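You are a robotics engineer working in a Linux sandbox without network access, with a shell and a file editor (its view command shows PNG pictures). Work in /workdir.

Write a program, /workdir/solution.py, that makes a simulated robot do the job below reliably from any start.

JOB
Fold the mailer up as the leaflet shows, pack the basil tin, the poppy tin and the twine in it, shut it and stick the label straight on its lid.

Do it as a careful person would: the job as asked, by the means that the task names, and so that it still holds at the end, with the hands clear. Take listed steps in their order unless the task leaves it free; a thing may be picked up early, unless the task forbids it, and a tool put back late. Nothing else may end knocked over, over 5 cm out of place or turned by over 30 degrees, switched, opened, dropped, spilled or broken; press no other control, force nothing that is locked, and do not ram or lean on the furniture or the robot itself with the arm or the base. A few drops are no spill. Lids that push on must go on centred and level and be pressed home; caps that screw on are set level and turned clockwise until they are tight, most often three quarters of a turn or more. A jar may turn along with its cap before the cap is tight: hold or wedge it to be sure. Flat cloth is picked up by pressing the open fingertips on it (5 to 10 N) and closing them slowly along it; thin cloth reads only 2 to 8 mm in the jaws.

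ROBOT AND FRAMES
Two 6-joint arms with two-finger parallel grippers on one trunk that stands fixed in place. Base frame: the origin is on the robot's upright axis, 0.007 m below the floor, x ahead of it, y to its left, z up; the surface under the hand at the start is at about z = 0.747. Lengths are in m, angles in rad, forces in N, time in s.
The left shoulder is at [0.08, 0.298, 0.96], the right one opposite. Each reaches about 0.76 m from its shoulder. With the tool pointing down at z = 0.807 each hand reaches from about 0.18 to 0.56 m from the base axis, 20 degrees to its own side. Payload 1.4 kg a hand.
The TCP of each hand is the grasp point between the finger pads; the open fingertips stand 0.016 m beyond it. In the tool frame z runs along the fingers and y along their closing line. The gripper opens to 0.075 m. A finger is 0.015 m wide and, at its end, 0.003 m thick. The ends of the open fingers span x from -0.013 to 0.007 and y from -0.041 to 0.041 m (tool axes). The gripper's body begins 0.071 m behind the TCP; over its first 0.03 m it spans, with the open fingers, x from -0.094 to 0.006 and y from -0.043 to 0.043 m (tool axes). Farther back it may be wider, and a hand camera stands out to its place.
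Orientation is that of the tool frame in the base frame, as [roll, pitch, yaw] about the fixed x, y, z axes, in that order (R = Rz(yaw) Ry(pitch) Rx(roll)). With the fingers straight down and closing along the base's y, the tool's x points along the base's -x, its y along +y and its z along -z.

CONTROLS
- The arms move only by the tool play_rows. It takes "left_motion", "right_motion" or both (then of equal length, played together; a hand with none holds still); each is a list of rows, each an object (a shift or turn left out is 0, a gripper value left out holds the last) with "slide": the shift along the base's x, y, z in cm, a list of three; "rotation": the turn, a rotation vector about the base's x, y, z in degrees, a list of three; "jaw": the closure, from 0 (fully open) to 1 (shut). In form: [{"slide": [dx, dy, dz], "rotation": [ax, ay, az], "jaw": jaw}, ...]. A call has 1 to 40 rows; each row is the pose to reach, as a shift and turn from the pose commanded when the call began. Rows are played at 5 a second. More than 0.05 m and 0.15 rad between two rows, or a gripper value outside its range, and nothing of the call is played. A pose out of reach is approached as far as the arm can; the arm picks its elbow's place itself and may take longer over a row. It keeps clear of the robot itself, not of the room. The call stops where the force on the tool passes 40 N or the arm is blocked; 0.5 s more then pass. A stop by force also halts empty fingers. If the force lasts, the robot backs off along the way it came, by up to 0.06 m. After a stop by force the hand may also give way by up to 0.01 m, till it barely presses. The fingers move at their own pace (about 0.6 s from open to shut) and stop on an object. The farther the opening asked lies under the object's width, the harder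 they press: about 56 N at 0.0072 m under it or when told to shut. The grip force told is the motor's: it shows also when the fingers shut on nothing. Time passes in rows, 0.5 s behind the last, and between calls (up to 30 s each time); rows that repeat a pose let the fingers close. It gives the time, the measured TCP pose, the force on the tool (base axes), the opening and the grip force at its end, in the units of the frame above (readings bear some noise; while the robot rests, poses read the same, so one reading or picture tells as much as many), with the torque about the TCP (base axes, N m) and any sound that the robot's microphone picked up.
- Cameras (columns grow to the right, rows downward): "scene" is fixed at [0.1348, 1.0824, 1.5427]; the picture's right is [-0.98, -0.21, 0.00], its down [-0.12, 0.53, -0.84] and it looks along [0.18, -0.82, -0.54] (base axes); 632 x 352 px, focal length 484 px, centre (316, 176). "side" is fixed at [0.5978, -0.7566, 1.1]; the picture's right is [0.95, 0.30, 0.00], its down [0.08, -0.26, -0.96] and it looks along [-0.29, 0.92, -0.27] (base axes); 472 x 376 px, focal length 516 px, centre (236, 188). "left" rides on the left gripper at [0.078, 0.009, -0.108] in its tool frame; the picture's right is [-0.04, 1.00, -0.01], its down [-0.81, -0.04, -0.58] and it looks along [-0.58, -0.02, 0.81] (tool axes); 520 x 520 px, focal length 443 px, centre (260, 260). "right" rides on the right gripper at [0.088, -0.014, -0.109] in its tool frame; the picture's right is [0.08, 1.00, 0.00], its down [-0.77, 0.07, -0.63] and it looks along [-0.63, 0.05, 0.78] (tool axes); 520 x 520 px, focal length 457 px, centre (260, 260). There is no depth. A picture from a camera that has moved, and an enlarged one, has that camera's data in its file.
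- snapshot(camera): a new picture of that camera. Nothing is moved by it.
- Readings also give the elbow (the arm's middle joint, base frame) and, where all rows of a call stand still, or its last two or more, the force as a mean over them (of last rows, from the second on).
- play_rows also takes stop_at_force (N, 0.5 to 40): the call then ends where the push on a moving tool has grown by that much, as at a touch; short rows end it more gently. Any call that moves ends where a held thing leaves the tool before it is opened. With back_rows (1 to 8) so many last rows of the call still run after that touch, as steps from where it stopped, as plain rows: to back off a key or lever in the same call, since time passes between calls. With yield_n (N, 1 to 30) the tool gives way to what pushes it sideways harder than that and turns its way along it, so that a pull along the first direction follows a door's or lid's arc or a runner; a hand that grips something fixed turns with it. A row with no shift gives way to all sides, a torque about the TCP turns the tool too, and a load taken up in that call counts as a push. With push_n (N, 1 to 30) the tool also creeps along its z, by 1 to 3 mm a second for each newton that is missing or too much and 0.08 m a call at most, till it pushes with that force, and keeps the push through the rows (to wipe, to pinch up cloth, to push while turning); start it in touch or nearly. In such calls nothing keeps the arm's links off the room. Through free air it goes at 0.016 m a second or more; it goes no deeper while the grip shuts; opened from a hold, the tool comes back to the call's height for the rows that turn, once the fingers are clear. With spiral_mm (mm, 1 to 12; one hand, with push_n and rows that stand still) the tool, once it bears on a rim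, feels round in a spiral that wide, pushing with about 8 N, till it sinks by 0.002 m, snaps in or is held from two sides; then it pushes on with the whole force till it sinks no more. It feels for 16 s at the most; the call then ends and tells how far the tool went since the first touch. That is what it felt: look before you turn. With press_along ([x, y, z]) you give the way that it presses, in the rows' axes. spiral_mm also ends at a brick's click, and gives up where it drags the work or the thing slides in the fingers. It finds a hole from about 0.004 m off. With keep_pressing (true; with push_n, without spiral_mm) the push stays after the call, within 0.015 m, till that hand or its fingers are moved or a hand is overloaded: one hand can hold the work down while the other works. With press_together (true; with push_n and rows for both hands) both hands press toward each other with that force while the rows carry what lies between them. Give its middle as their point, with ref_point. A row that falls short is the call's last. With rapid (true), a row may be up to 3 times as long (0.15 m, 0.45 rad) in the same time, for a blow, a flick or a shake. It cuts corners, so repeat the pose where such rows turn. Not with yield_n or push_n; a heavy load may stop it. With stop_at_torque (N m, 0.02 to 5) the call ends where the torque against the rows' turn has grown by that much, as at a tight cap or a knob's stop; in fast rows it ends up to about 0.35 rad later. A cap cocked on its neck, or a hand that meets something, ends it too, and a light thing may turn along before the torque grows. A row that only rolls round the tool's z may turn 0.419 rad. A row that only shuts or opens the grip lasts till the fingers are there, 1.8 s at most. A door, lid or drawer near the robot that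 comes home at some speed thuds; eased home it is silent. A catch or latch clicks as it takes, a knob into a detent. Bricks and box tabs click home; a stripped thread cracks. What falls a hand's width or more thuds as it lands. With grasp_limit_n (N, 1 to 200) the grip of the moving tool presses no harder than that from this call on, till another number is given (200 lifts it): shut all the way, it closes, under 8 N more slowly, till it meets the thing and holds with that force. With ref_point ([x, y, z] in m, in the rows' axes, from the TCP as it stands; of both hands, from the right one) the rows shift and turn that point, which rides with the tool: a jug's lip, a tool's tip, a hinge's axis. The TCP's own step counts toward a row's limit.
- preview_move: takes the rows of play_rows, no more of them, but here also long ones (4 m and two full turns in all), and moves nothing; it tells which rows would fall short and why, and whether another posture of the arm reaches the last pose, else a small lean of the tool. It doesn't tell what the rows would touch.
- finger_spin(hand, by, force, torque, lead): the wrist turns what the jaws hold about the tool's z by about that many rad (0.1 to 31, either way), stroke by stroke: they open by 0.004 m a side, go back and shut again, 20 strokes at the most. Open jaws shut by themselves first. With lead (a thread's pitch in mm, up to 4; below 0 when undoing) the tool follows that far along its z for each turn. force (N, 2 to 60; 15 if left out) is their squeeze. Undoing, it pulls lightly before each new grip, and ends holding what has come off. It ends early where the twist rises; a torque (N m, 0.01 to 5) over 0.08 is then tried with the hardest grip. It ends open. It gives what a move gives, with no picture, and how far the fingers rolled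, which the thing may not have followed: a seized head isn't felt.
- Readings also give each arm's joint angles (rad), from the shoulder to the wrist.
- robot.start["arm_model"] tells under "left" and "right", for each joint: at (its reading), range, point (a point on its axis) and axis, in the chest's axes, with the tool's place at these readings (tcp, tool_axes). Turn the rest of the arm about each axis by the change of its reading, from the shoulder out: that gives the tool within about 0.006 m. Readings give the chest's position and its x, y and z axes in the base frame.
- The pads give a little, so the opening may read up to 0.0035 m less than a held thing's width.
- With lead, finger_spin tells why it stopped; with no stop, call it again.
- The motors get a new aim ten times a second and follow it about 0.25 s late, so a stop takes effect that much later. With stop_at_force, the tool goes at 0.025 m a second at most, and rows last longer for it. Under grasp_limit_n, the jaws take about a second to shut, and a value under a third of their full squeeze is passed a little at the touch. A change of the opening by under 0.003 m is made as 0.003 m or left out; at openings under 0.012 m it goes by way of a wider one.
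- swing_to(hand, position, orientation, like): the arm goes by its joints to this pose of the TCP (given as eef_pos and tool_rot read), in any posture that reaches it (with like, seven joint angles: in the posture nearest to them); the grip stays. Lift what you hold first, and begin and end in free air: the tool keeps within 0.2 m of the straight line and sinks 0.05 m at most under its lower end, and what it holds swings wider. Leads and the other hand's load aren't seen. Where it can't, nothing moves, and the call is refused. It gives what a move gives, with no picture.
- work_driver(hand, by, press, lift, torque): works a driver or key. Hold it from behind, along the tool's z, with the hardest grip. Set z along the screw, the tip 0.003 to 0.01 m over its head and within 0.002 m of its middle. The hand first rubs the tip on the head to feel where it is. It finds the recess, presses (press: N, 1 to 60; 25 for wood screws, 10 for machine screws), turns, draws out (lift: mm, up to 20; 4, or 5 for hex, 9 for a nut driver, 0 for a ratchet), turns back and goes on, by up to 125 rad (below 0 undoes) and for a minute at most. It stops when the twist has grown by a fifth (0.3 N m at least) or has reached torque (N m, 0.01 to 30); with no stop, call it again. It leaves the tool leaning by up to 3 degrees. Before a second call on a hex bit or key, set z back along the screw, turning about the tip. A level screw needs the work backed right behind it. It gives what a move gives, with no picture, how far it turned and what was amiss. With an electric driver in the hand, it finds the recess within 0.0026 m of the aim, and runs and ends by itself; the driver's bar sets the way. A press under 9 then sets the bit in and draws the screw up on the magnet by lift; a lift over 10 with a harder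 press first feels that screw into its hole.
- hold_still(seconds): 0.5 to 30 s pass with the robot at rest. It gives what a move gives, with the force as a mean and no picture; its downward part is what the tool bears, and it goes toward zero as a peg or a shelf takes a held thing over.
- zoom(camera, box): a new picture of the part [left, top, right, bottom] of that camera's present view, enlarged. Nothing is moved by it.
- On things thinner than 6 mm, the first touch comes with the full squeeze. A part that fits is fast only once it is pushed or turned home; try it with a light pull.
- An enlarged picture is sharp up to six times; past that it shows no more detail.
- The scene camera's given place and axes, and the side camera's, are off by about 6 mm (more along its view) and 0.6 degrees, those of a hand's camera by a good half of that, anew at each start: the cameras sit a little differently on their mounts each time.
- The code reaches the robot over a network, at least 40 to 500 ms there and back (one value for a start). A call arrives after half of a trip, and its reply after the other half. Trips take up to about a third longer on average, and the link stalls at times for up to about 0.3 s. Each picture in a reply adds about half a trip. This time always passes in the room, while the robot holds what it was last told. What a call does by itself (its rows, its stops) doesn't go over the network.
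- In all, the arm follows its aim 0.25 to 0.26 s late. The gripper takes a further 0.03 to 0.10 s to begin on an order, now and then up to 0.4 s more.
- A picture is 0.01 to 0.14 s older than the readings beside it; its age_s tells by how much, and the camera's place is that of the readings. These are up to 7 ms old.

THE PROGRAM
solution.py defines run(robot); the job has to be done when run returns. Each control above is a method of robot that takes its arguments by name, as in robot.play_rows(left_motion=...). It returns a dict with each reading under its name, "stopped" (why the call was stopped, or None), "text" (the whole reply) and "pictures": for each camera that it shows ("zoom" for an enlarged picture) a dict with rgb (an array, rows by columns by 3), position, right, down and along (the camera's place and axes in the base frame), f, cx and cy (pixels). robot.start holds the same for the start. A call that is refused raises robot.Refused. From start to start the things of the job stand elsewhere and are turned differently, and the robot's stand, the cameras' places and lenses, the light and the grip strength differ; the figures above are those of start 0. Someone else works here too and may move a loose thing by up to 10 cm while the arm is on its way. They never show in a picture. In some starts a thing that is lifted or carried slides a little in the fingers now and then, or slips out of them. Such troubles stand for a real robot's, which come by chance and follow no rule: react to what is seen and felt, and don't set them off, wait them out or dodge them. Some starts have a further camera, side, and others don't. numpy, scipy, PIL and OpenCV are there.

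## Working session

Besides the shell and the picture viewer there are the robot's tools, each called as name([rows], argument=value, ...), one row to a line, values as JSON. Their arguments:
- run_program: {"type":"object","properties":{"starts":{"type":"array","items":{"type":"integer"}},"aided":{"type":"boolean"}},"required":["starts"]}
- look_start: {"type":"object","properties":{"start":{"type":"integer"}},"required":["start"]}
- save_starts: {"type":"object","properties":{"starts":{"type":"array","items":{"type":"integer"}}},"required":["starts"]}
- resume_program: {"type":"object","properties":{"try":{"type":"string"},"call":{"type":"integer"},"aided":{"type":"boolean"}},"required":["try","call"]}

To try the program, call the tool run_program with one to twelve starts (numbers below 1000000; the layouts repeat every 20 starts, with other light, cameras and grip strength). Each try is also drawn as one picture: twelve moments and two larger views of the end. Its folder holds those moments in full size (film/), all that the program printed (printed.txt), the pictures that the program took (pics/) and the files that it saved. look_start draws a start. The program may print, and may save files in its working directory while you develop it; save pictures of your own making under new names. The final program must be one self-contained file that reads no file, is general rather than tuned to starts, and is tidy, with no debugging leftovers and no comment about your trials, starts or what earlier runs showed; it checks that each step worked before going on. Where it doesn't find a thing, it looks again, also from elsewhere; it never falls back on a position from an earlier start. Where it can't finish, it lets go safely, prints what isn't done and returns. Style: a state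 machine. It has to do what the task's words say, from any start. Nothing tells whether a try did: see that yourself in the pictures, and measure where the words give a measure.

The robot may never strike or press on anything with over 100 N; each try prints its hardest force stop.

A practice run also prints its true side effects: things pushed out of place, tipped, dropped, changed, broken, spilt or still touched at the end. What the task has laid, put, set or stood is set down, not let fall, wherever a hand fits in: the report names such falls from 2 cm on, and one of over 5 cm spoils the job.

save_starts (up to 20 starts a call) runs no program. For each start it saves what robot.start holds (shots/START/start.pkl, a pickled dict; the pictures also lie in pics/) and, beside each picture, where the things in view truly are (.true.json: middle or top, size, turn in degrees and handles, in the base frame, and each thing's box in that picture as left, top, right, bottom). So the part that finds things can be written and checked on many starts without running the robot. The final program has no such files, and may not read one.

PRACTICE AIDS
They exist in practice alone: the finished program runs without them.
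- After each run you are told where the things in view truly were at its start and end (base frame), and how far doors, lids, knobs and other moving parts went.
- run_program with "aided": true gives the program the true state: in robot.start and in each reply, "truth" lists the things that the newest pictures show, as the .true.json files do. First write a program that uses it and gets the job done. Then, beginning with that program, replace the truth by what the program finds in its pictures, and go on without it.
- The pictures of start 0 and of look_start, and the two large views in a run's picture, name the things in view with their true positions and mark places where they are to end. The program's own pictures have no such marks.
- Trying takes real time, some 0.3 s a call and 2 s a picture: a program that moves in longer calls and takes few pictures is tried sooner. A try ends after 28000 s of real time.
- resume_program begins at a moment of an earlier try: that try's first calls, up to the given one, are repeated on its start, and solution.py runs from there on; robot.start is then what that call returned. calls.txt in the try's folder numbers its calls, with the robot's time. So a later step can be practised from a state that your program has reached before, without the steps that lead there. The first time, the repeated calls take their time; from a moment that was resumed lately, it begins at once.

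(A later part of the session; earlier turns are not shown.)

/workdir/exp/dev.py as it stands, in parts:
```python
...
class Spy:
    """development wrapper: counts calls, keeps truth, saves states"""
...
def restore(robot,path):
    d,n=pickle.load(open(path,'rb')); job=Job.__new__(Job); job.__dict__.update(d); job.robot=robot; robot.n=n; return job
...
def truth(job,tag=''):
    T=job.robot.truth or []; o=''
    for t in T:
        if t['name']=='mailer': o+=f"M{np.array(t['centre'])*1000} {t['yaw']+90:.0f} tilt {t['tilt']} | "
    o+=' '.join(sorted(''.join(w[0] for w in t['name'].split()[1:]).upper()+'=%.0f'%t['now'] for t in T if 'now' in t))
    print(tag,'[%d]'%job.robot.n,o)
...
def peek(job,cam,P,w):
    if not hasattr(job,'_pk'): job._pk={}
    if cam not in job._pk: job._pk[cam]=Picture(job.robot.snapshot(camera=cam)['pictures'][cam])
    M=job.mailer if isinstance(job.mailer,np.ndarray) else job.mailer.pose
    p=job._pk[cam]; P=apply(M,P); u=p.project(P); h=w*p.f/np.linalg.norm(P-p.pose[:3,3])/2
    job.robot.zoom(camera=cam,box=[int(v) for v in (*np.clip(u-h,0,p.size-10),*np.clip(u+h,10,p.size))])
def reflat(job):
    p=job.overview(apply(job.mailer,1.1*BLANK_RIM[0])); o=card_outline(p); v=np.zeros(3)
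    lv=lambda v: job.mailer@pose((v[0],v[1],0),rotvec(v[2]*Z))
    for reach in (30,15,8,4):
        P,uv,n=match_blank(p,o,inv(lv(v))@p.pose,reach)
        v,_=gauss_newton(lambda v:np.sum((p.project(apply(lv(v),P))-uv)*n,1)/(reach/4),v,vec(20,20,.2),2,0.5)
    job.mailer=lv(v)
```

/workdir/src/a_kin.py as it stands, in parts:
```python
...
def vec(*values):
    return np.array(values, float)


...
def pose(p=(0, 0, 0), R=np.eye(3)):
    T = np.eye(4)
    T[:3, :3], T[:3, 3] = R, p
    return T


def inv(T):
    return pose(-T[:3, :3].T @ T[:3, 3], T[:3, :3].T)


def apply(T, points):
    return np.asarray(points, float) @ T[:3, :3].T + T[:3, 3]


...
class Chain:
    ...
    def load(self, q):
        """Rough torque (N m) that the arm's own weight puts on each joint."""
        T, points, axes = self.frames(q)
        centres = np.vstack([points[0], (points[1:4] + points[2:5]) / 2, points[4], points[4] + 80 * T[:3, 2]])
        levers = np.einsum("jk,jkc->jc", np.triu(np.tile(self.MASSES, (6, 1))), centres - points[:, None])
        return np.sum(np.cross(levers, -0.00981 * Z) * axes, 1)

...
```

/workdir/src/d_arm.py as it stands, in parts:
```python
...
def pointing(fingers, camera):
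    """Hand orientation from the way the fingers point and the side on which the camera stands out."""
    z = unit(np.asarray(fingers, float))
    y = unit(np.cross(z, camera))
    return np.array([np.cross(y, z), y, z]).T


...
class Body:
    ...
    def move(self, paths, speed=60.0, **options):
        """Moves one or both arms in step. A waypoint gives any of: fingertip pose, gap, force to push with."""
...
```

View /workdir/v/leaflet.png

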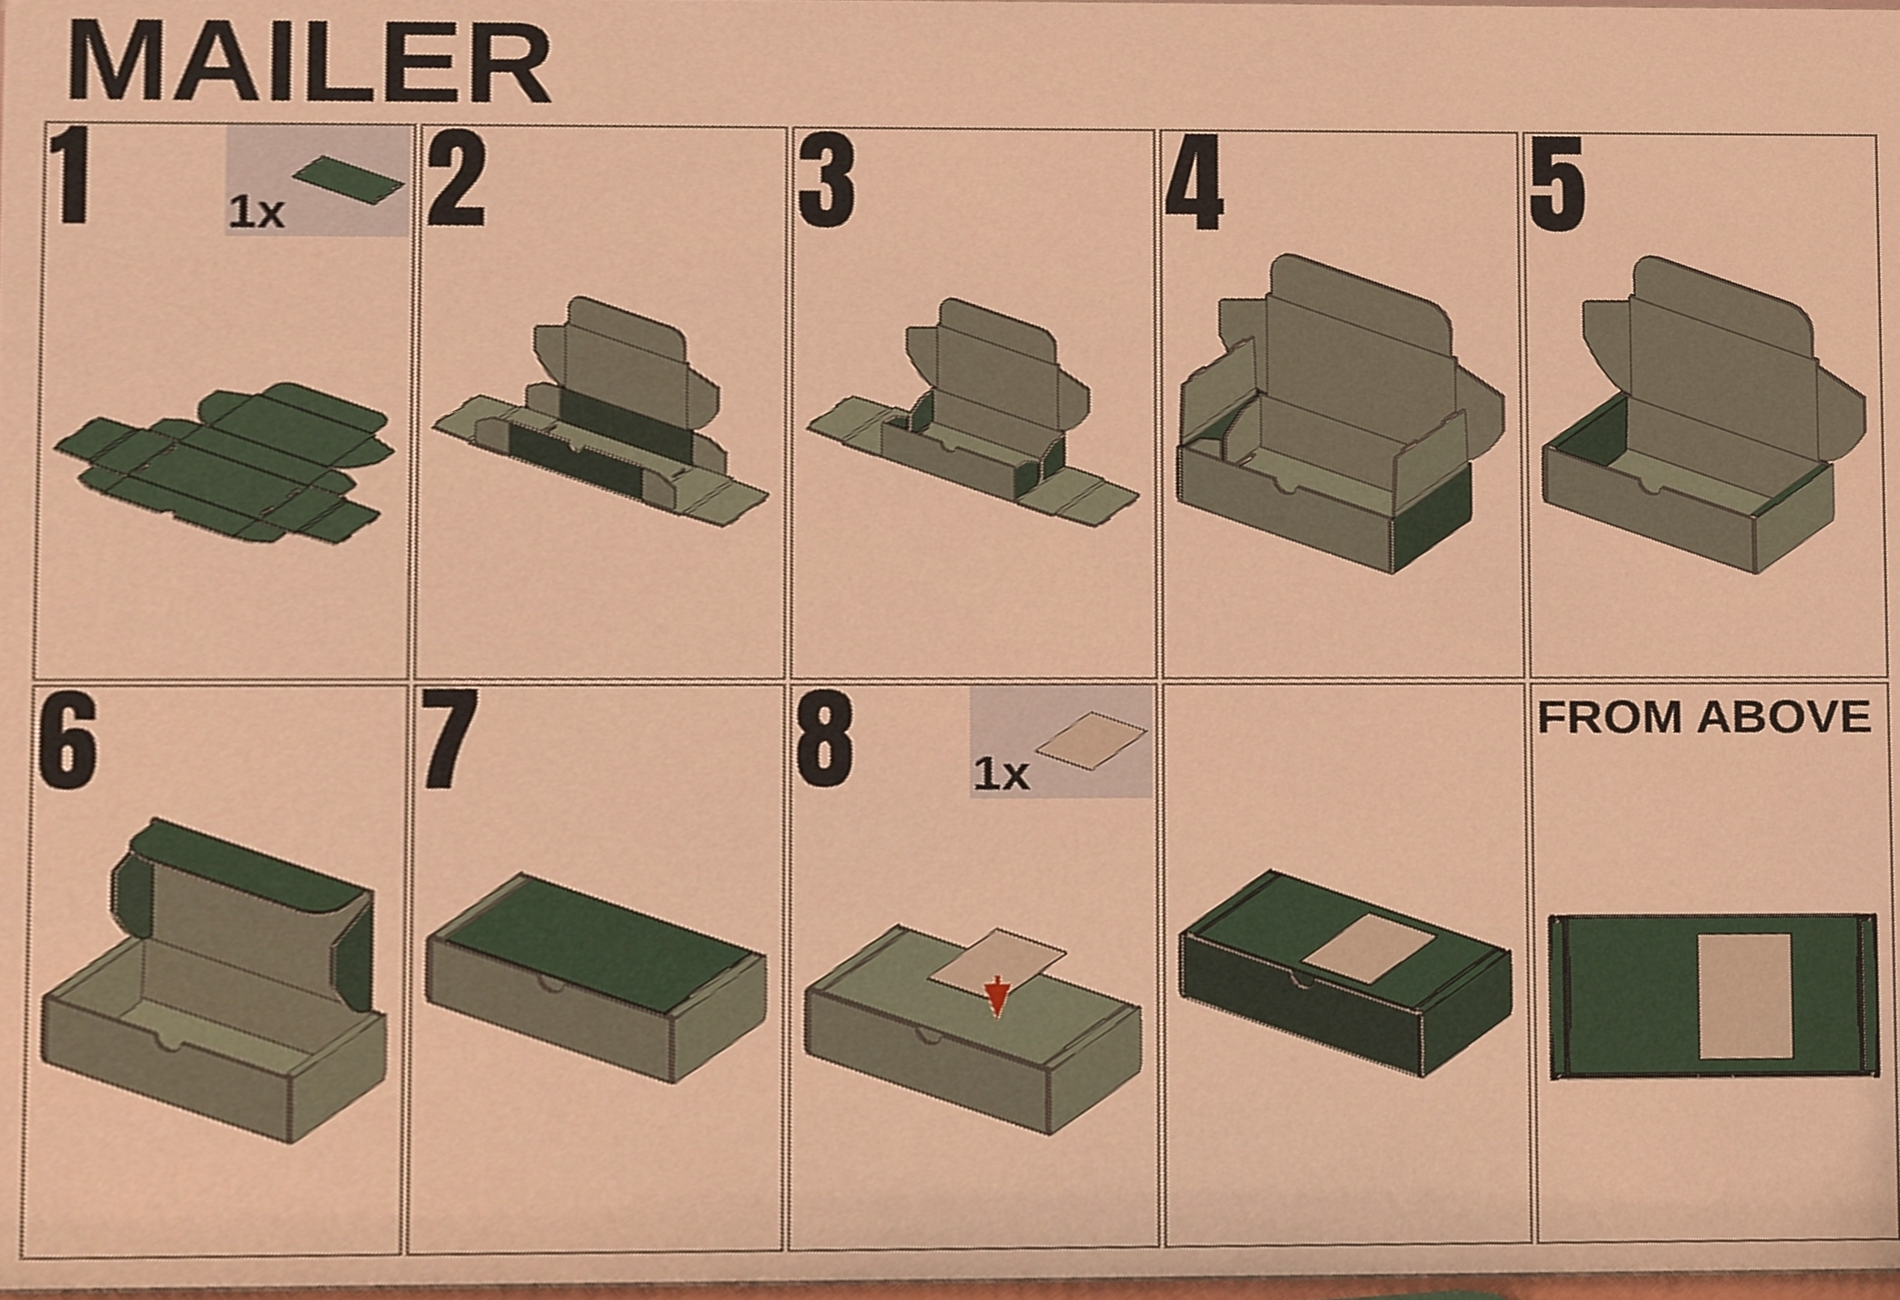

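```bash
cd /workdir && ls runs; ls shots/14/pics; python3 tools/mont.py v/a.png 2 800 shots/14/pics/*.png; python3 -c "
import json
for t in json.load(open('shots/14/pics/000_scene.true.json')): print(t)
"; cat tools/plot.py tools/mont.py
```

```text
003_start3
004_start3
005_start0
006_start1
006_start10
006_start14
007_start14
008_start14
009_start14
010_start14
000_left.json
000_left.png
000_left.true.json
000_right.json
000_right.png
000_right.true.json
000_scene.json
000_scene.png
000_scene.true.json
000_side.json
000_side.png
000_side.true.json
time_s
things
import numpy as np, cv2
COL=[(200,60,0),(0,0,220),(0,150,0),(150,0,150),(0,140,200),(90,90,90),(180,180,0)]
def plot(series,title='',w=320,h=240,line=False):
    im=np.full((h,w,3),255,np.uint8)
    xs=np.concatenate([s[0] for s in series]); ys=np.concatenate([s[1] for s in series])
    x0,x1,y0,y1=xs.min(),xs.max()+1e-9,ys.min(),ys.max()+1e-9
    f=lambda x,y:(int(35+(x-x0)/(x1-x0)*(w-45)),int(h-18-(y-y0)/(y1-y0)*(h-36)))
    cv2.line(im,f(x0,0),f(x1,0),(200,200,200));cv2.line(im,f(0,y0),f(0,y1),(200,200,200))
    for k,s in enumerate(series):
        P=[f(x,y) for x,y in zip(*s)]
        for p in P: cv2.circle(im,p,2,COL[k%7],-1)
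        if line: cv2.polylines(im,[np.array(P)],False,COL[k%7])
    for t,p in((title,(60,12)),('%.3g'%y1,(0,22)),('%.3g'%y0,(0,h-18)),('%.3g'%x0,(30,h-4)),('%.3g'%x1,(w-45,h-4))): cv2.putText(im,t,p,0,0.38,(0,0,0))
    return im
def grid(ims,cols,out):
    while len(ims)%cols: ims.append(ims[0]*0+255)
    cv2.imwrite(out,np.vstack([np.hstack(ims[i:i+cols]) for i in range(0,len(ims),cols)]))
import sys, cv2, numpy as np
def mont(files, out, cols=4, w=None, labels=None):
    ims=[cv2.imread(f) if isinstance(f,str) else f for f in files]
    if w:
        ims=[cv2.resize(i,(w,int(i.shape[0]*w/i.shape[1])),interpolation=cv2.INTER_AREA) for i in ims]
    H=max(i.shape[0] for i in ims); W=max(i.shape[1] for i in ims)
    rows=(len(ims)+cols-1)//cols
    M=np.zeros((rows*H,cols*W,3),np.uint8)
    for k,i in enumerate(ims):
        i=i.copy()
        t=labels[k] if labels else (files[k].split('/')[-1][:-4] if isinstance(files[k],str) else str(k))
        cv2.putText(i,t,(3,14),0,0.45,(0,0,0),3);cv2.putText(i,t,(3,14),0,0.45,(0,255,255),1)
        M[k//cols*H:k//cols*H+i.shape[0],k%cols*W:k%cols*W+i.shape[1]]=i
    cv2.imwrite(out,M)
if __name__=='__main__':
    mont(sys.argv[4:],sys.argv[1],int(sys.argv[2]),int(sys.argv[3]) or None)
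```

View /workdir/v/a.png

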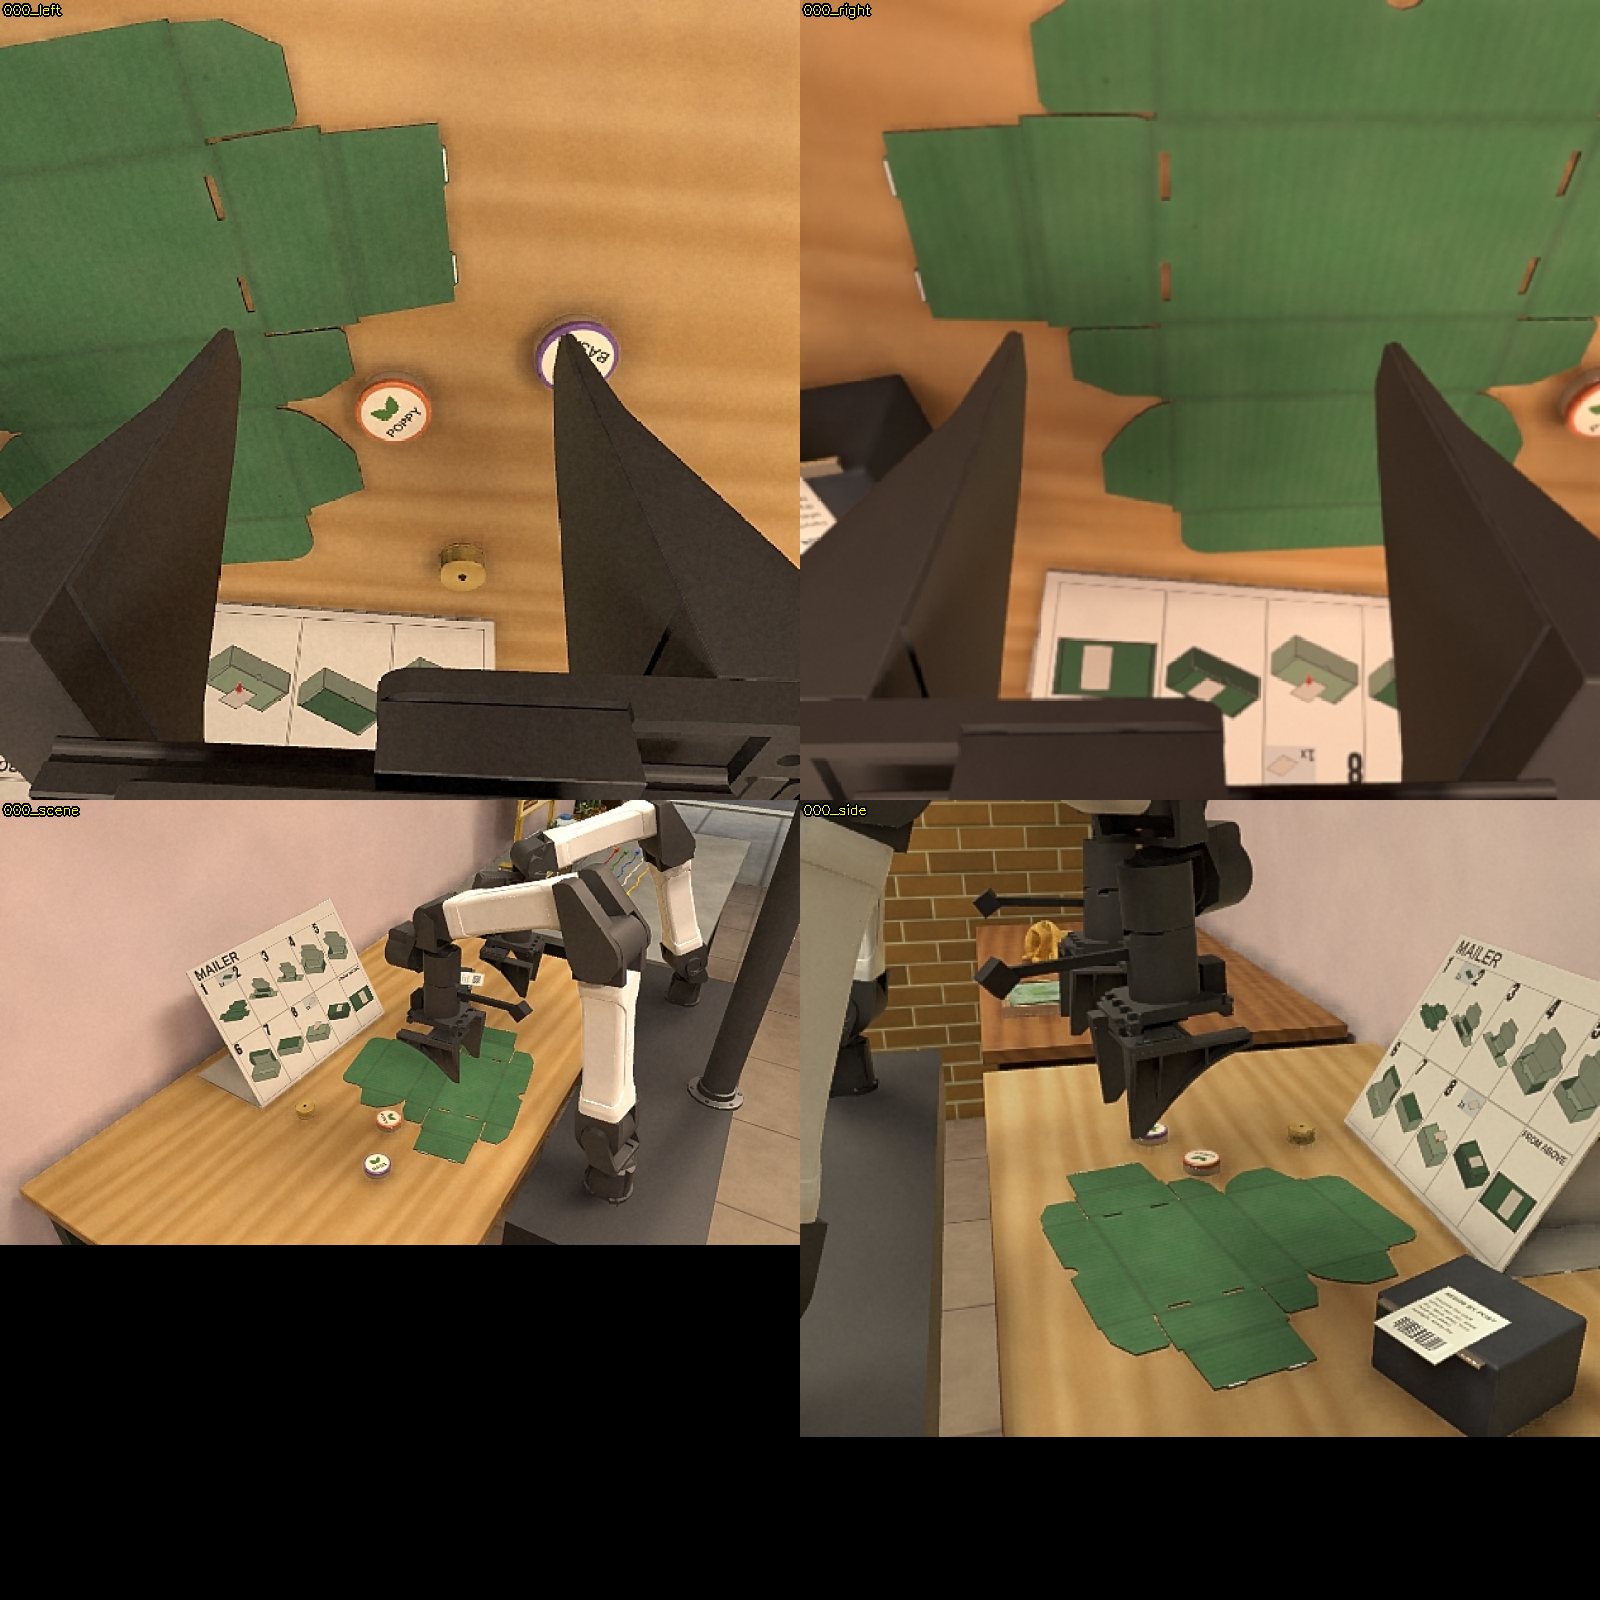

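```bash
cd /workdir && cat > exp/e4.py <<'E'
def run(robot):
    job=restore(Spy(robot),'/workdir/runs/007_start14/state_cal.pkl'); L,R=job.arms
    M=job.mailer@pose(1.7*Z)
    def P(p,f,c,off=0): return M@pose(p,pointing(f,c))@pose((0,-off,0))
    F=lambda *f: M[:3,:3]@vec(*f)
    tn=lambda a:np.tan(np.radians(a))
    fr=(0,tn(30),-1)
    f=(tn(25),-tn(15),-1); y=60
    def arc(a,r,out=0):
        a=np.radians(a); return (-54-r*np.cos(a)-out*np.sin(a),y,r*np.sin(a)-out*np.cos(a))
    def st(tag):
        print(tag,(inv(M)@L.tip)[:3,3],L.force,end=' '); peek(job,'side',(-40,0,20),260); truth(job)
    job.move({R:[(P((25,-60,120),fr,-Y),40),P((25,-60,20),fr,-Y)],L:[(P((-116,y,120),f,Y),0),P((-116,y,20),f,Y)]},150)
    job.move({R:[P((25,-60,3),fr,-Y),-12*Z]},30)
    job.move({L:[P((-115,y,0),f,Y),-2*Z]},30)
    job.move({L:[(P((-110,y,0),f,Y),F(5,0,-2))],R:[F(-3,0,-12)]},20); st('push')
    job.move({L:[(P(arc(15,56),f,Y),F(4,0,-0.5)),(P(arc(30,56),f,Y),F(3,0,-1))]},20); st('30')
    job.move({L:[(P(arc(45,42,0),f,Y),0*Z)],R:[-12*Z]},20); st('45')
    for a in (70,90,110,130,150):
        job.move({L:[P(arc(b,40,3),f,Y) for b in range(max(50,a-60),a+1,20)]},40); st('at %d'%a)
        job.move({L:[P(arc(b,40,3),f,Y) for b in range(a,29,-20)]+[P((-115,y,20),f,Y)]},60); st('free')
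    for k in range(3):
        job.robot.hold_still(seconds=5); st('wait')
E
./mk e4
```

```text
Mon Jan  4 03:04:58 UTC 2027
```

resume_program(try="007_start14", call=40, aided=true)

```text
start 14: the program ran to its end; ended at 137 s after 36 calls; force stops 0; side effects: post mailer is still touched; picture: runs/011_start14/film.png
truly, at the start (base frame, m): mailer middle [0.384, 0.048, 0.733], turned -81.0 degrees; basil tin middle [0.427, 0.345, 0.74], turned -116.0 degrees; mailer inside top [0.388, 0.049, 0.734], turned -81.0 degrees; poppy tin middle [0.471, 0.236, 0.74], turned 139.0 degrees; twine middle [0.628, 0.292, 0.741], turned 84.0 degrees; label middle [0.534, -0.232, 0.806], turned -71.0 degrees; mailer right front ear middle [0.324, -0.086, 0.733], turned to -0.0 degrees (shut 90.0, open 0.0); mailer left inner wall middle [0.354, 0.238, 0.733], turned to 0.0 degrees (shut 90.0, open 0.0); mailer left wall top middle [0.358, 0.208, 0.733], turned to 0.0 degrees (shut 90.0, open 0.0); mailer left outer wall middle [0.363, 0.177, 0.733], turned to -0.0 degrees (shut 90.0, open 0.0); mailer right outer wall middle [0.404, -0.081, 0.733], turned to -0.0 degrees (shut 90.0, open 0.0); mailer left front ear middle [0.285, 0.158, 0.733], turned to -0.0 degrees (shut 90.0, open 0.0); mailer front wall middle [0.303, 0.035, 0.733], turned to 0.0 degrees (shut 90.0, open 0.0); mailer right wall top middle [0.409, -0.112, 0.733], turned to 0.0 degrees (shut 90.0, open 0.0); mailer right inner wall middle [0.413, -0.142, 0.733], turned to 0.0 degrees (shut 90.0, open 0.0); mailer left back ear middle [0.444, 0.183, 0.733], turned to 0.0 degrees (shut 90.0, open 0.0)
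truly, at the end (base frame, m): mailer middle [0.386, 0.05, 0.733], turned -82.0 degrees; basil tin middle [0.427, 0.345, 0.74], turned -116.0 degrees; mailer inside top [0.39, 0.05, 0.734], turned -82.0 degrees; poppy tin middle [0.471, 0.236, 0.74], turned 139.0 degrees; twine middle [0.628, 0.292, 0.741], turned 84.0 degrees; label middle [0.534, -0.232, 0.806], turned -71.0 degrees; mailer right outer wall middle [0.403, -0.08, 0.733], turned to 0.0 degrees (shut 90.0, open 0.0); mailer front wall middle [0.305, 0.039, 0.733], turned to 0.1 degrees (shut 90.0, open 0.0); mailer right back ear middle [0.482, -0.062, 0.733], turned to 0.0 degrees (shut 90.0, open 0.0); mailer left front ear middle [0.29, 0.161, 0.733], turned to 0.0 degrees (shut 90.0, open 0.0); mailer back wall middle [0.467, 0.061, 0.733], turned to 0.0 degrees (shut 90.0, open 0.0); mailer right wall top middle [0.408, -0.111, 0.733], turned to -0.0 degrees (shut 90.0, open 0.0); mailer right front ear middle [0.323, -0.083, 0.733], turned to 0.0 degrees (shut 90.0, open 0.0); mailer right inner wall middle [0.412, -0.141, 0.733], turned to -0.0 degrees (shut 90.0, open 0.0); mailer left outer wall middle [0.368, 0.18, 0.733], turned to -0.0 degrees (shut 90.0, open 0.0); mailer right lid wing middle [0.562, -0.039, 0.733], turned to 0.0 degrees (shut 90.0, open 0.0)
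truly, parts that move: mailer right front ear turns from 90 (shut) to 0 (open) degrees: -0 at the start, -0 to -0 on the way, 0 at the end; mailer left inner wall turns from 90 (shut) to 0 (open) degrees: 0 at the start, 0 to 0 on the way, 0 at the end; mailer left wall top turns from 90 (shut) to 0 (open) degrees: 0 at the start, 0 to 0 on the way, -0 at the end; mailer left outer wall turns from 90 (shut) to 0 (open) degrees: -0 at the start, -0 to -0 on the way, -0 at the end; mailer right outer wall turns from 90 (shut) to 0 (open) degrees: -0 at the start, -0 to -0 on the way, 0 at the end; mailer left front ear turns from 90 (shut) to 0 (open) degrees: -0 at the start, -0 to -0 on the way, 0 at the end; mailer front wall turns from 90 (shut) to 0 (open) degrees: 0 at the start, 0 to 0.1 on the way, 0.1 at the end; mailer right wall top turns from 90 (shut) to 0 (open) degrees: 0 at the start, 0 to 0 on the way, -0 at the end
  [43] ["left hand out of reach, approached as far as the arm can: row 6 (row 6: the arm would meet the robot's body; short by 0.005 m and 0.017 rad)"]
push [-109.9   64.2    1.1] [-8.9  3.   7.9]  [46] M[384.  49. 733.] 9 tilt 0 | BW=0 FW=0 LFE=0 LOW=0 RBE=0 RFE=0 RIW=-0 RLW=0 ROW=0 RWT=-0
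30 [-91.1  53.8  35.3] [-0.9 -1.2 -3.5]  [48] M[386.  49. 733.] 8 tilt 0 | BW=0 FW=0 LFE=0 LOW=0 RBE=0 RFE=0 RIW=-0 RLW=0 ROW=0 RWT=-0
45 [-78.5  51.8  33.1] [-1.7  1.5  1.3]  [50] M[386.  49. 733.] 8 tilt 0 | BW=0 FW=0 LFE=0 LOW=0 RBE=0 RFE=0 RIW=-0 RLW=0 ROW=0 RWT=-0
at 70 [-66.3  53.3  39.8] [-1.   0.1 -3.1]  [52] M[386.  49. 733.] 8 tilt 0 | BW=0 FW=0 LFE=0 LOW=0 LWT=-0 RBE=0 RFE=0 RIW=-0 ROW=0 RWT=-0
free [-112.1   57.1   21.7] [ 2.8 -2.1 -2.2]  [54] M[386.  50. 733.] 8 tilt 0 | BW=0 FW=0 LFE=0 LOW=0 RBE=0 RFE=0 RIW=-0 RLW=0 ROW=0 RWT=-0
at 90 [-53.7  55.3  43. ] [-2.2  2.2  0.6]  [56] M[386.  50. 733.] 8 tilt 0 | BW=0 FW=0 LFE=0 LOW=0 LWT=-0 RBE=0 RFE=0 RIW=-0 ROW=0 RWT=-0
free [-112.6   56.5   22.7] [ 1.6 -1.2 -2.3]  [58] M[386.  50. 733.] 8 tilt 0 | BW=0 FW=0 LFE=0 LOW=0 RBE=0 RFE=0 RIW=-0 RLW=0 ROW=0 RWT=-0
at 110 [-41.4  57.8  40.1] [-1.6  0.7  1.4]  [60] M[386.  50. 733.] 8 tilt 0 | BW=0 FW=0 LFE=0 LOW=0 LWT=-0 RBE=0 RFE=0 RIW=-0 ROW=0 RWT=-0
free [-111.7   55.6   23.3] [ 1.8 -2.  -2.2]  [62] M[386.  50. 733.] 8 tilt 0 | BW=0 FW=0 LFE=0 LOW=0 RBE=0 RFE=0 RIW=-0 RLW=0 ROW=0 RWT=-0
at 130 [-29.8  58.6  34.1] [-2.1  1.7  1. ]  [64] M[386.  50. 733.] 8 tilt 0 | BW=0 FW=0 LFE=0 LOW=-0 LWT=-0 RBE=0 RFE=0 RIW=-0 ROW=0 RWT=-0
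free [-112.    56.6   21.7] [ 1.9 -1.5 -2.2]  [66] M[386.  50. 733.] 8 tilt 0 | BW=0 FW=0 LFE=0 LOW=-0 RBE=0 RFE=0 RIW=-0 RLW=0 ROW=0 RWT=-0
at 150 [-19.4  57.8  23.5] [-2.1  1.2  1.5]  [68] M[386.  50. 733.] 8 tilt 0 | BW=0 FW=0 LFE=0 LOW=-0 LWT=-0 RBE=0 RFE=0 RIW=-0 ROW=0 RWT=-0
free [-111.8   55.9   22.2] [ 1.8 -1.8 -2. ]  [70] M[386.  50. 733.] 8 tilt 0 | BW=0 FW=0 LFE=0 LOW=-0 RBE=0 RFE=0 RIW=-0 RLW=0 ROW=0 RWT=-0
wait [-111.8   55.9   22.2] [ 1.8 -1.8 -2. ]  [72] M[386.  50. 733.] 8 tilt 0 | BW=0 FW=0 LFE=0 LOW=-0 RBE=0 RFE=0 RIW=-0 RLW=0 ROW=0 RWT=-0
wait [-111.8   55.9   22.2] [ 1.8 -1.8 -2. ]  [74] M[386.  50. 733.] 8 tilt 0 | BW=0 FW=0 LFE=0 LOW=-0 RBE=0 RFE=0 RIW=-0 RLW=0 ROW=0 RWT=-0
wait [-111.8   55.9   22.2] [ 1.8 -1.8 -2. ]  [76] M[386.  50. 733.] 8 tilt 0 | BW=0 FW=0 LFE=0 LOW=-0 RBE=0 RFE=0 RIW=-0 RLW=0 ROW=0 RWT=-0
```

```bash
cd /workdir && ./last 4 400
```

```text
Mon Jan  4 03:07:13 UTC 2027
runs/011_start14
```

View /workdir/v/a.png

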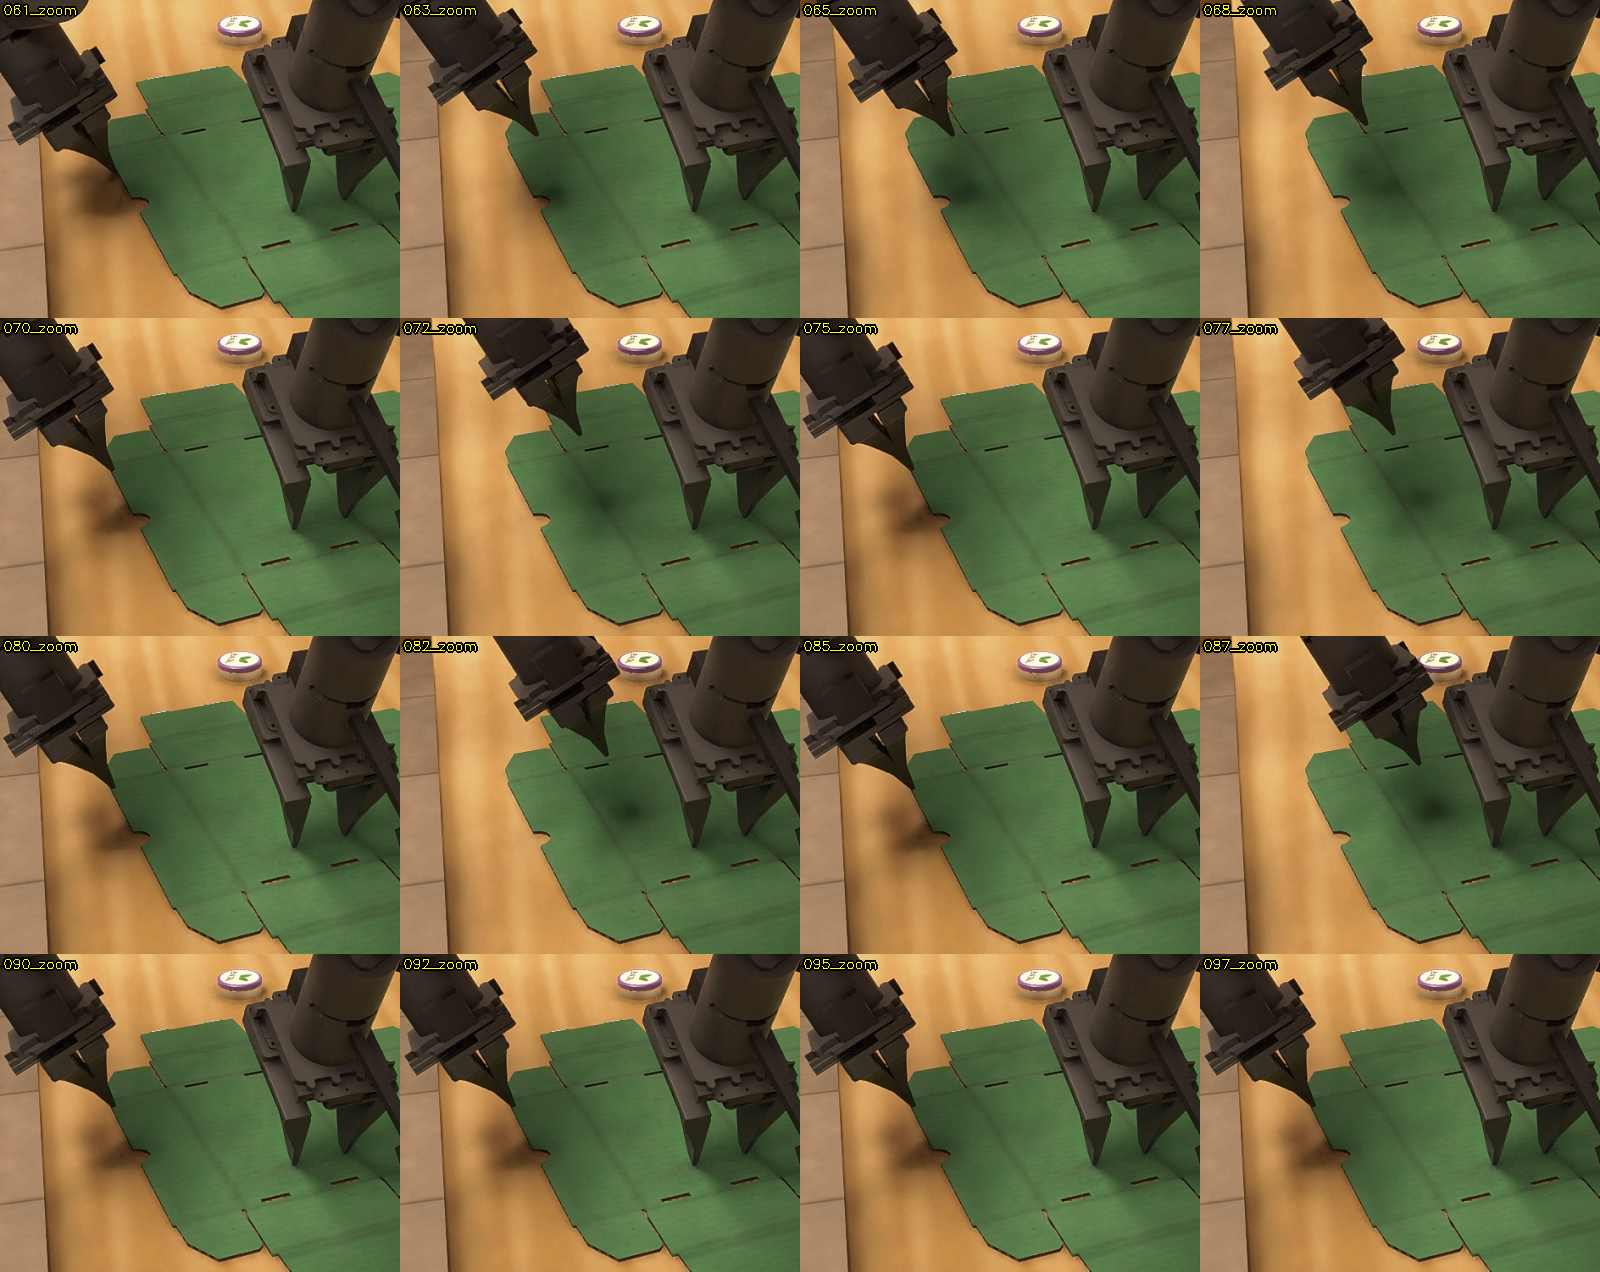

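```bash
cd /workdir && cat >> exp/dev.py <<'E'
def angle(job,name):
    for t in job.robot.truth or []:
        if t['name']=='mailer '+name: return t['now']
    return None
tn=lambda a:np.tan(np.radians(a))
E
cat > exp/e4.py <<'E'
def run(robot):
    job=restore(Spy(robot),'/workdir/runs/007_start14/state_cal.pkl'); L,R=job.arms
    M=job.mailer@pose(1.7*Z)
    def P(p,f,c,off=0): return M@pose(p,pointing(f,c))@pose((0,-off,0))
    F=lambda *f: M[:3,:3]@vec(*f)
    fh=(0,-tn(25),-1)
    f=(tn(22),0,-1); y=-70
    def arc(a,r,out=0):
        a=np.radians(a); return (-54-r*np.cos(a)-out*np.sin(a),y,r*np.sin(a)-out*np.cos(a))
    def st(tag,near=False):
        print(tag,apply(inv(M)@R.tip,(0,20,0)),R.force,end=' '); peek(job,'side',*(((-105,y,8),70) if near else ((-50,0,20),220))); truth(job)
    Q=lambda p:P(p,f,-Y,20)
    job.move({L:[(P((15,80,120),fh,Y),60),P((15,80,20),fh,Y)],R:[(Q((-114,y,120)),40),Q((-114,y,20))]},150)
    job.move({L:[P((15,80,3),fh,Y),-15*Z]},30)
    job.move({R:[Q((-113,y,-1.5)),-2*Z]},30); st('down',1)
    job.move({R:[(Q((-108.7,y,-1.5)),F(5,0,-2))],L:[F(-3,0,-15)]},20); st('push',1)
    job.move({R:[(Q(arc(3,54.7)),F(5,0,0))]},20); st('3',1)
    job.move({R:[(Q(arc(12,54.7)),F(4,0,-0.5))]},20); st('12',1)
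    job.move({R:[(Q(arc(30,54.7)),F(3,0,-1))]},20); st('30',1)
    if angle(job,'front wall')<10: return
    job.move({R:[(Q(arc(40,42,2)),0*Z)],L:[-12*Z]},20); st('45')
    for a in (70,90,110,130):
        job.move({R:[Q(arc(b,40,2)) for b in range(max(50,a-60),a+1,20)]},40); st('at %d'%a)
        job.move({R:[Q(arc(b,45,2)) for b in range(a,a-41,-20)]},60); st('free')
    for k in range(3):
        job.robot.hold_still(seconds=5); st('wait')
E
./mk e4
```

```text
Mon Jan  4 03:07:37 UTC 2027
```

resume_program(try="007_start14", call=40, aided=true)

```text
start 14: the program ran to its end; ended at 91 s after 13 calls; force stops 0; side effects: post mailer is still touched; picture: runs/012_start14/film.png
truly, at the start (base frame, m): mailer middle [0.384, 0.048, 0.733], turned -81.0 degrees; basil tin middle [0.427, 0.345, 0.74], turned -116.0 degrees; mailer inside top [0.388, 0.049, 0.734], turned -81.0 degrees; poppy tin middle [0.471, 0.236, 0.74], turned 139.0 degrees; twine middle [0.628, 0.292, 0.741], turned 84.0 degrees; label middle [0.534, -0.232, 0.806], turned -71.0 degrees; mailer right front ear middle [0.324, -0.086, 0.733], turned to -0.0 degrees (shut 90.0, open 0.0); mailer left inner wall middle [0.354, 0.238, 0.733], turned to 0.0 degrees (shut 90.0, open 0.0); mailer left wall top middle [0.358, 0.208, 0.733], turned to 0.0 degrees (shut 90.0, open 0.0); mailer left outer wall middle [0.363, 0.177, 0.733], turned to -0.0 degrees (shut 90.0, open 0.0); mailer right outer wall middle [0.404, -0.081, 0.733], turned to -0.0 degrees (shut 90.0, open 0.0); mailer left front ear middle [0.285, 0.158, 0.733], turned to -0.0 degrees (shut 90.0, open 0.0); mailer front wall middle [0.303, 0.035, 0.733], turned to 0.0 degrees (shut 90.0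, open 0.0); mailer right wall top middle [0.409, -0.112, 0.733], turned to 0.0 degrees (shut 90.0, open 0.0); mailer right inner wall middle [0.413, -0.142, 0.733], turned to 0.0 degrees (shut 90.0, open 0.0); mailer left back ear middle [0.444, 0.183, 0.733], turned to 0.0 degrees (shut 90.0, open 0.0)
truly, at the end (base frame, m): mailer middle [0.385, 0.048, 0.733], turned -80.0 degrees; basil tin middle [0.427, 0.345, 0.74], turned -116.0 degrees; mailer inside top [0.389, 0.048, 0.734], turned -80.0 degrees; poppy tin middle [0.471, 0.236, 0.74], turned 139.0 degrees; twine middle [0.628, 0.292, 0.741], turned 84.0 degrees; label middle [0.534, -0.232, 0.806], turned -71.0 degrees; mailer left outer wall middle [0.363, 0.177, 0.733], turned to 0.0 degrees (shut 90.0, open 0.0); mailer left wall top middle [0.358, 0.207, 0.733], turned to -0.0 degrees (shut 90.0, open 0.0); mailer left back ear middle [0.443, 0.183, 0.733], turned to 0.0 degrees (shut 90.0, open 0.0); mailer front wall middle [0.305, 0.034, 0.733], turned to 1.2 degrees (shut 90.0, open 0.0); mailer right front ear middle [0.327, -0.088, 0.733], turned to 0.0 degrees (shut 90.0, open 0.0); mailer left front ear middle [0.285, 0.156, 0.733], turned to 0.0 degrees (shut 90.0, open 0.0); mailer left inner wall middle [0.353, 0.237, 0.733], turned to -0.0 degrees (shut 90.0, open 0.0); mailer back wall middle [0.465, 0.061, 0.733], turned to 0.0 degrees (shut 90.0, open 0.0); mailer right outer wall middle [0.407, -0.081, 0.733], turned to 0.0 degrees (shut 90.0, open 0.0); mailer right wall top middle [0.412, -0.112, 0.733], turned to -0.0 degrees (shut 90.0, open 0.0)
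truly, parts that move: mailer right front ear turns from 90 (shut) to 0 (open) degrees: -0 at the start, -0 to -0 on the way, 0 at the end; mailer left inner wall turns from 90 (shut) to 0 (open) degrees: 0 at the start, 0 to 0 on the way, -0 at the end; mailer left wall top turns from 90 (shut) to 0 (open) degrees: 0 at the start, 0 to 0 on the way, -0 at the end; mailer left outer wall turns from 90 (shut) to 0 (open) degrees: -0 at the start, -0 to -0 on the way, 0 at the end; mailer right outer wall turns from 90 (shut) to 0 (open) degrees: -0 at the start, -0 to -0 on the way, 0 at the end; mailer left front ear turns from 90 (shut) to 0 (open) degrees: -0 at the start, -0 to -0 on the way, 0 at the end; mailer front wall turns from 90 (shut) to 0 (open) degrees: 0 at the start, 0 to 1.2 on the way, 1.2 at the end; mailer right wall top turns from 90 (shut) to 0 (open) degrees: 0 at the start, 0 to 0 on the way, -0 at the end
down [-115.6  -72.    -0. ] [-0.5 -0.2  5.7]  [45] M[384.  48. 733.] 9 tilt 0 | BW=0 FW=-0 LBE=0 LFE=0 LIW=-0 LOW=0 LWT=-0 RFE=0 ROW=-0 RWT=-0
push [-108.6  -69.    -0.4] [-6.3 -4.2  3.4]  [47] M[384.  48. 733.] 9 tilt 0 | BW=0 FW=-0 LBE=0 LFE=0 LIW=-0 LOW=0 LWT=-0 RFE=0 ROW=0 RWT=-0
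3 [-96.8 -64.4   9.2] [-0.2  0.5 -2.4]  [49] M[385.  48. 733.] 10 tilt 0 | BW=0 FW=1 LBE=0 LFE=0 LIW=-0 LOW=0 LWT=-0 RFE=0 ROW=0 RWT=-0
12 [-86.  -59.3  19.5] [-0.6 -0.1 -2.1]  [51] M[385.  48. 733.] 10 tilt 0 | BW=0 FW=1 LBE=0 LFE=0 LIW=-0 LOW=0 LWT=-0 RFE=0 ROW=0 RWT=-0
30 [-86.5 -63.7  32.5] [-0.2 -0.7 -2.6]  [53] M[385.  48. 733.] 10 tilt 0 | BW=0 FW=1 LBE=0 LFE=0 LIW=-0 LOW=0 LWT=-0 RFE=0 ROW=0 RWT=-0
```

```bash
cd /workdir && ./last 4 400
```

```text
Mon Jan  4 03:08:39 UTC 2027
runs/012_start14
```

View /workdir/v/a.png

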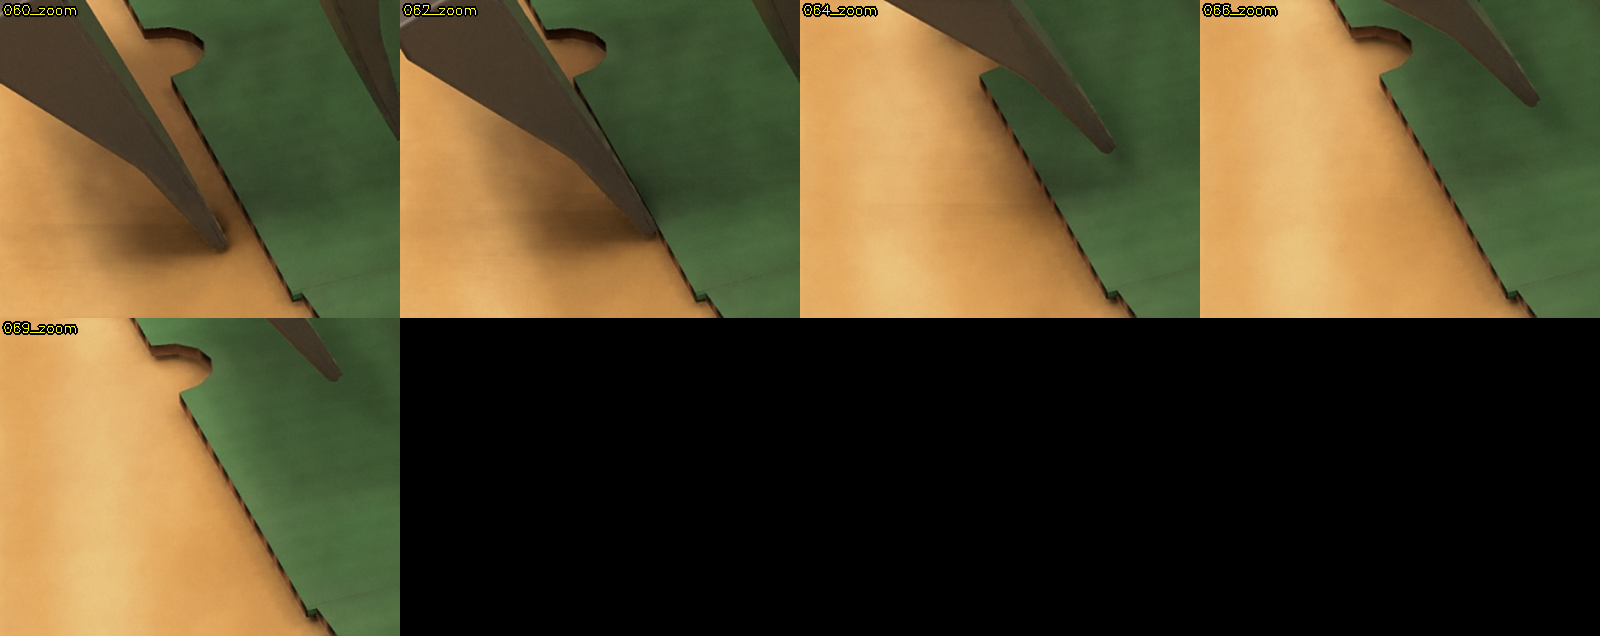

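```bash
cd /workdir && python3 - <<'E'
s=open('exp/e4.py').read()
a=s.index("    job.move({R:[Q((-113"); b=s.index("    if angle")
s=s[:a]+'''    for k in range(4):
        job.move({R:[Q((-113,y,-1.5)),-2*Z]},30)
        job.move({R:[(Q((-108.7,y,-1.5)),F(8,0,-3))],L:[F(-6,0,-18)]},20); st('push',1)
        job.move({R:[(Q(arc(3,54.7)),F(8,0,-2)),(Q(arc(12,54.7)),F(7,0,-2))]},10); st('12',1)
        if angle(job,'front wall')>5: break
        job.move({R:[(Q((-100,y,15)),0*Z),Q((-115,y,15))],L:[-15*Z]*2},40); reflat(job); M=job.mailer@pose(1.7*Z)
    job.move({R:[(Q(arc(30,54.7)),F(3,0,-1))],L:[F(-2,0,-15)]},20); st('30',1)
'''+s[b:]
open('exp/e4.py','w').write(s)
E
./mk e4
```

```text
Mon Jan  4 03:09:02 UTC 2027
```

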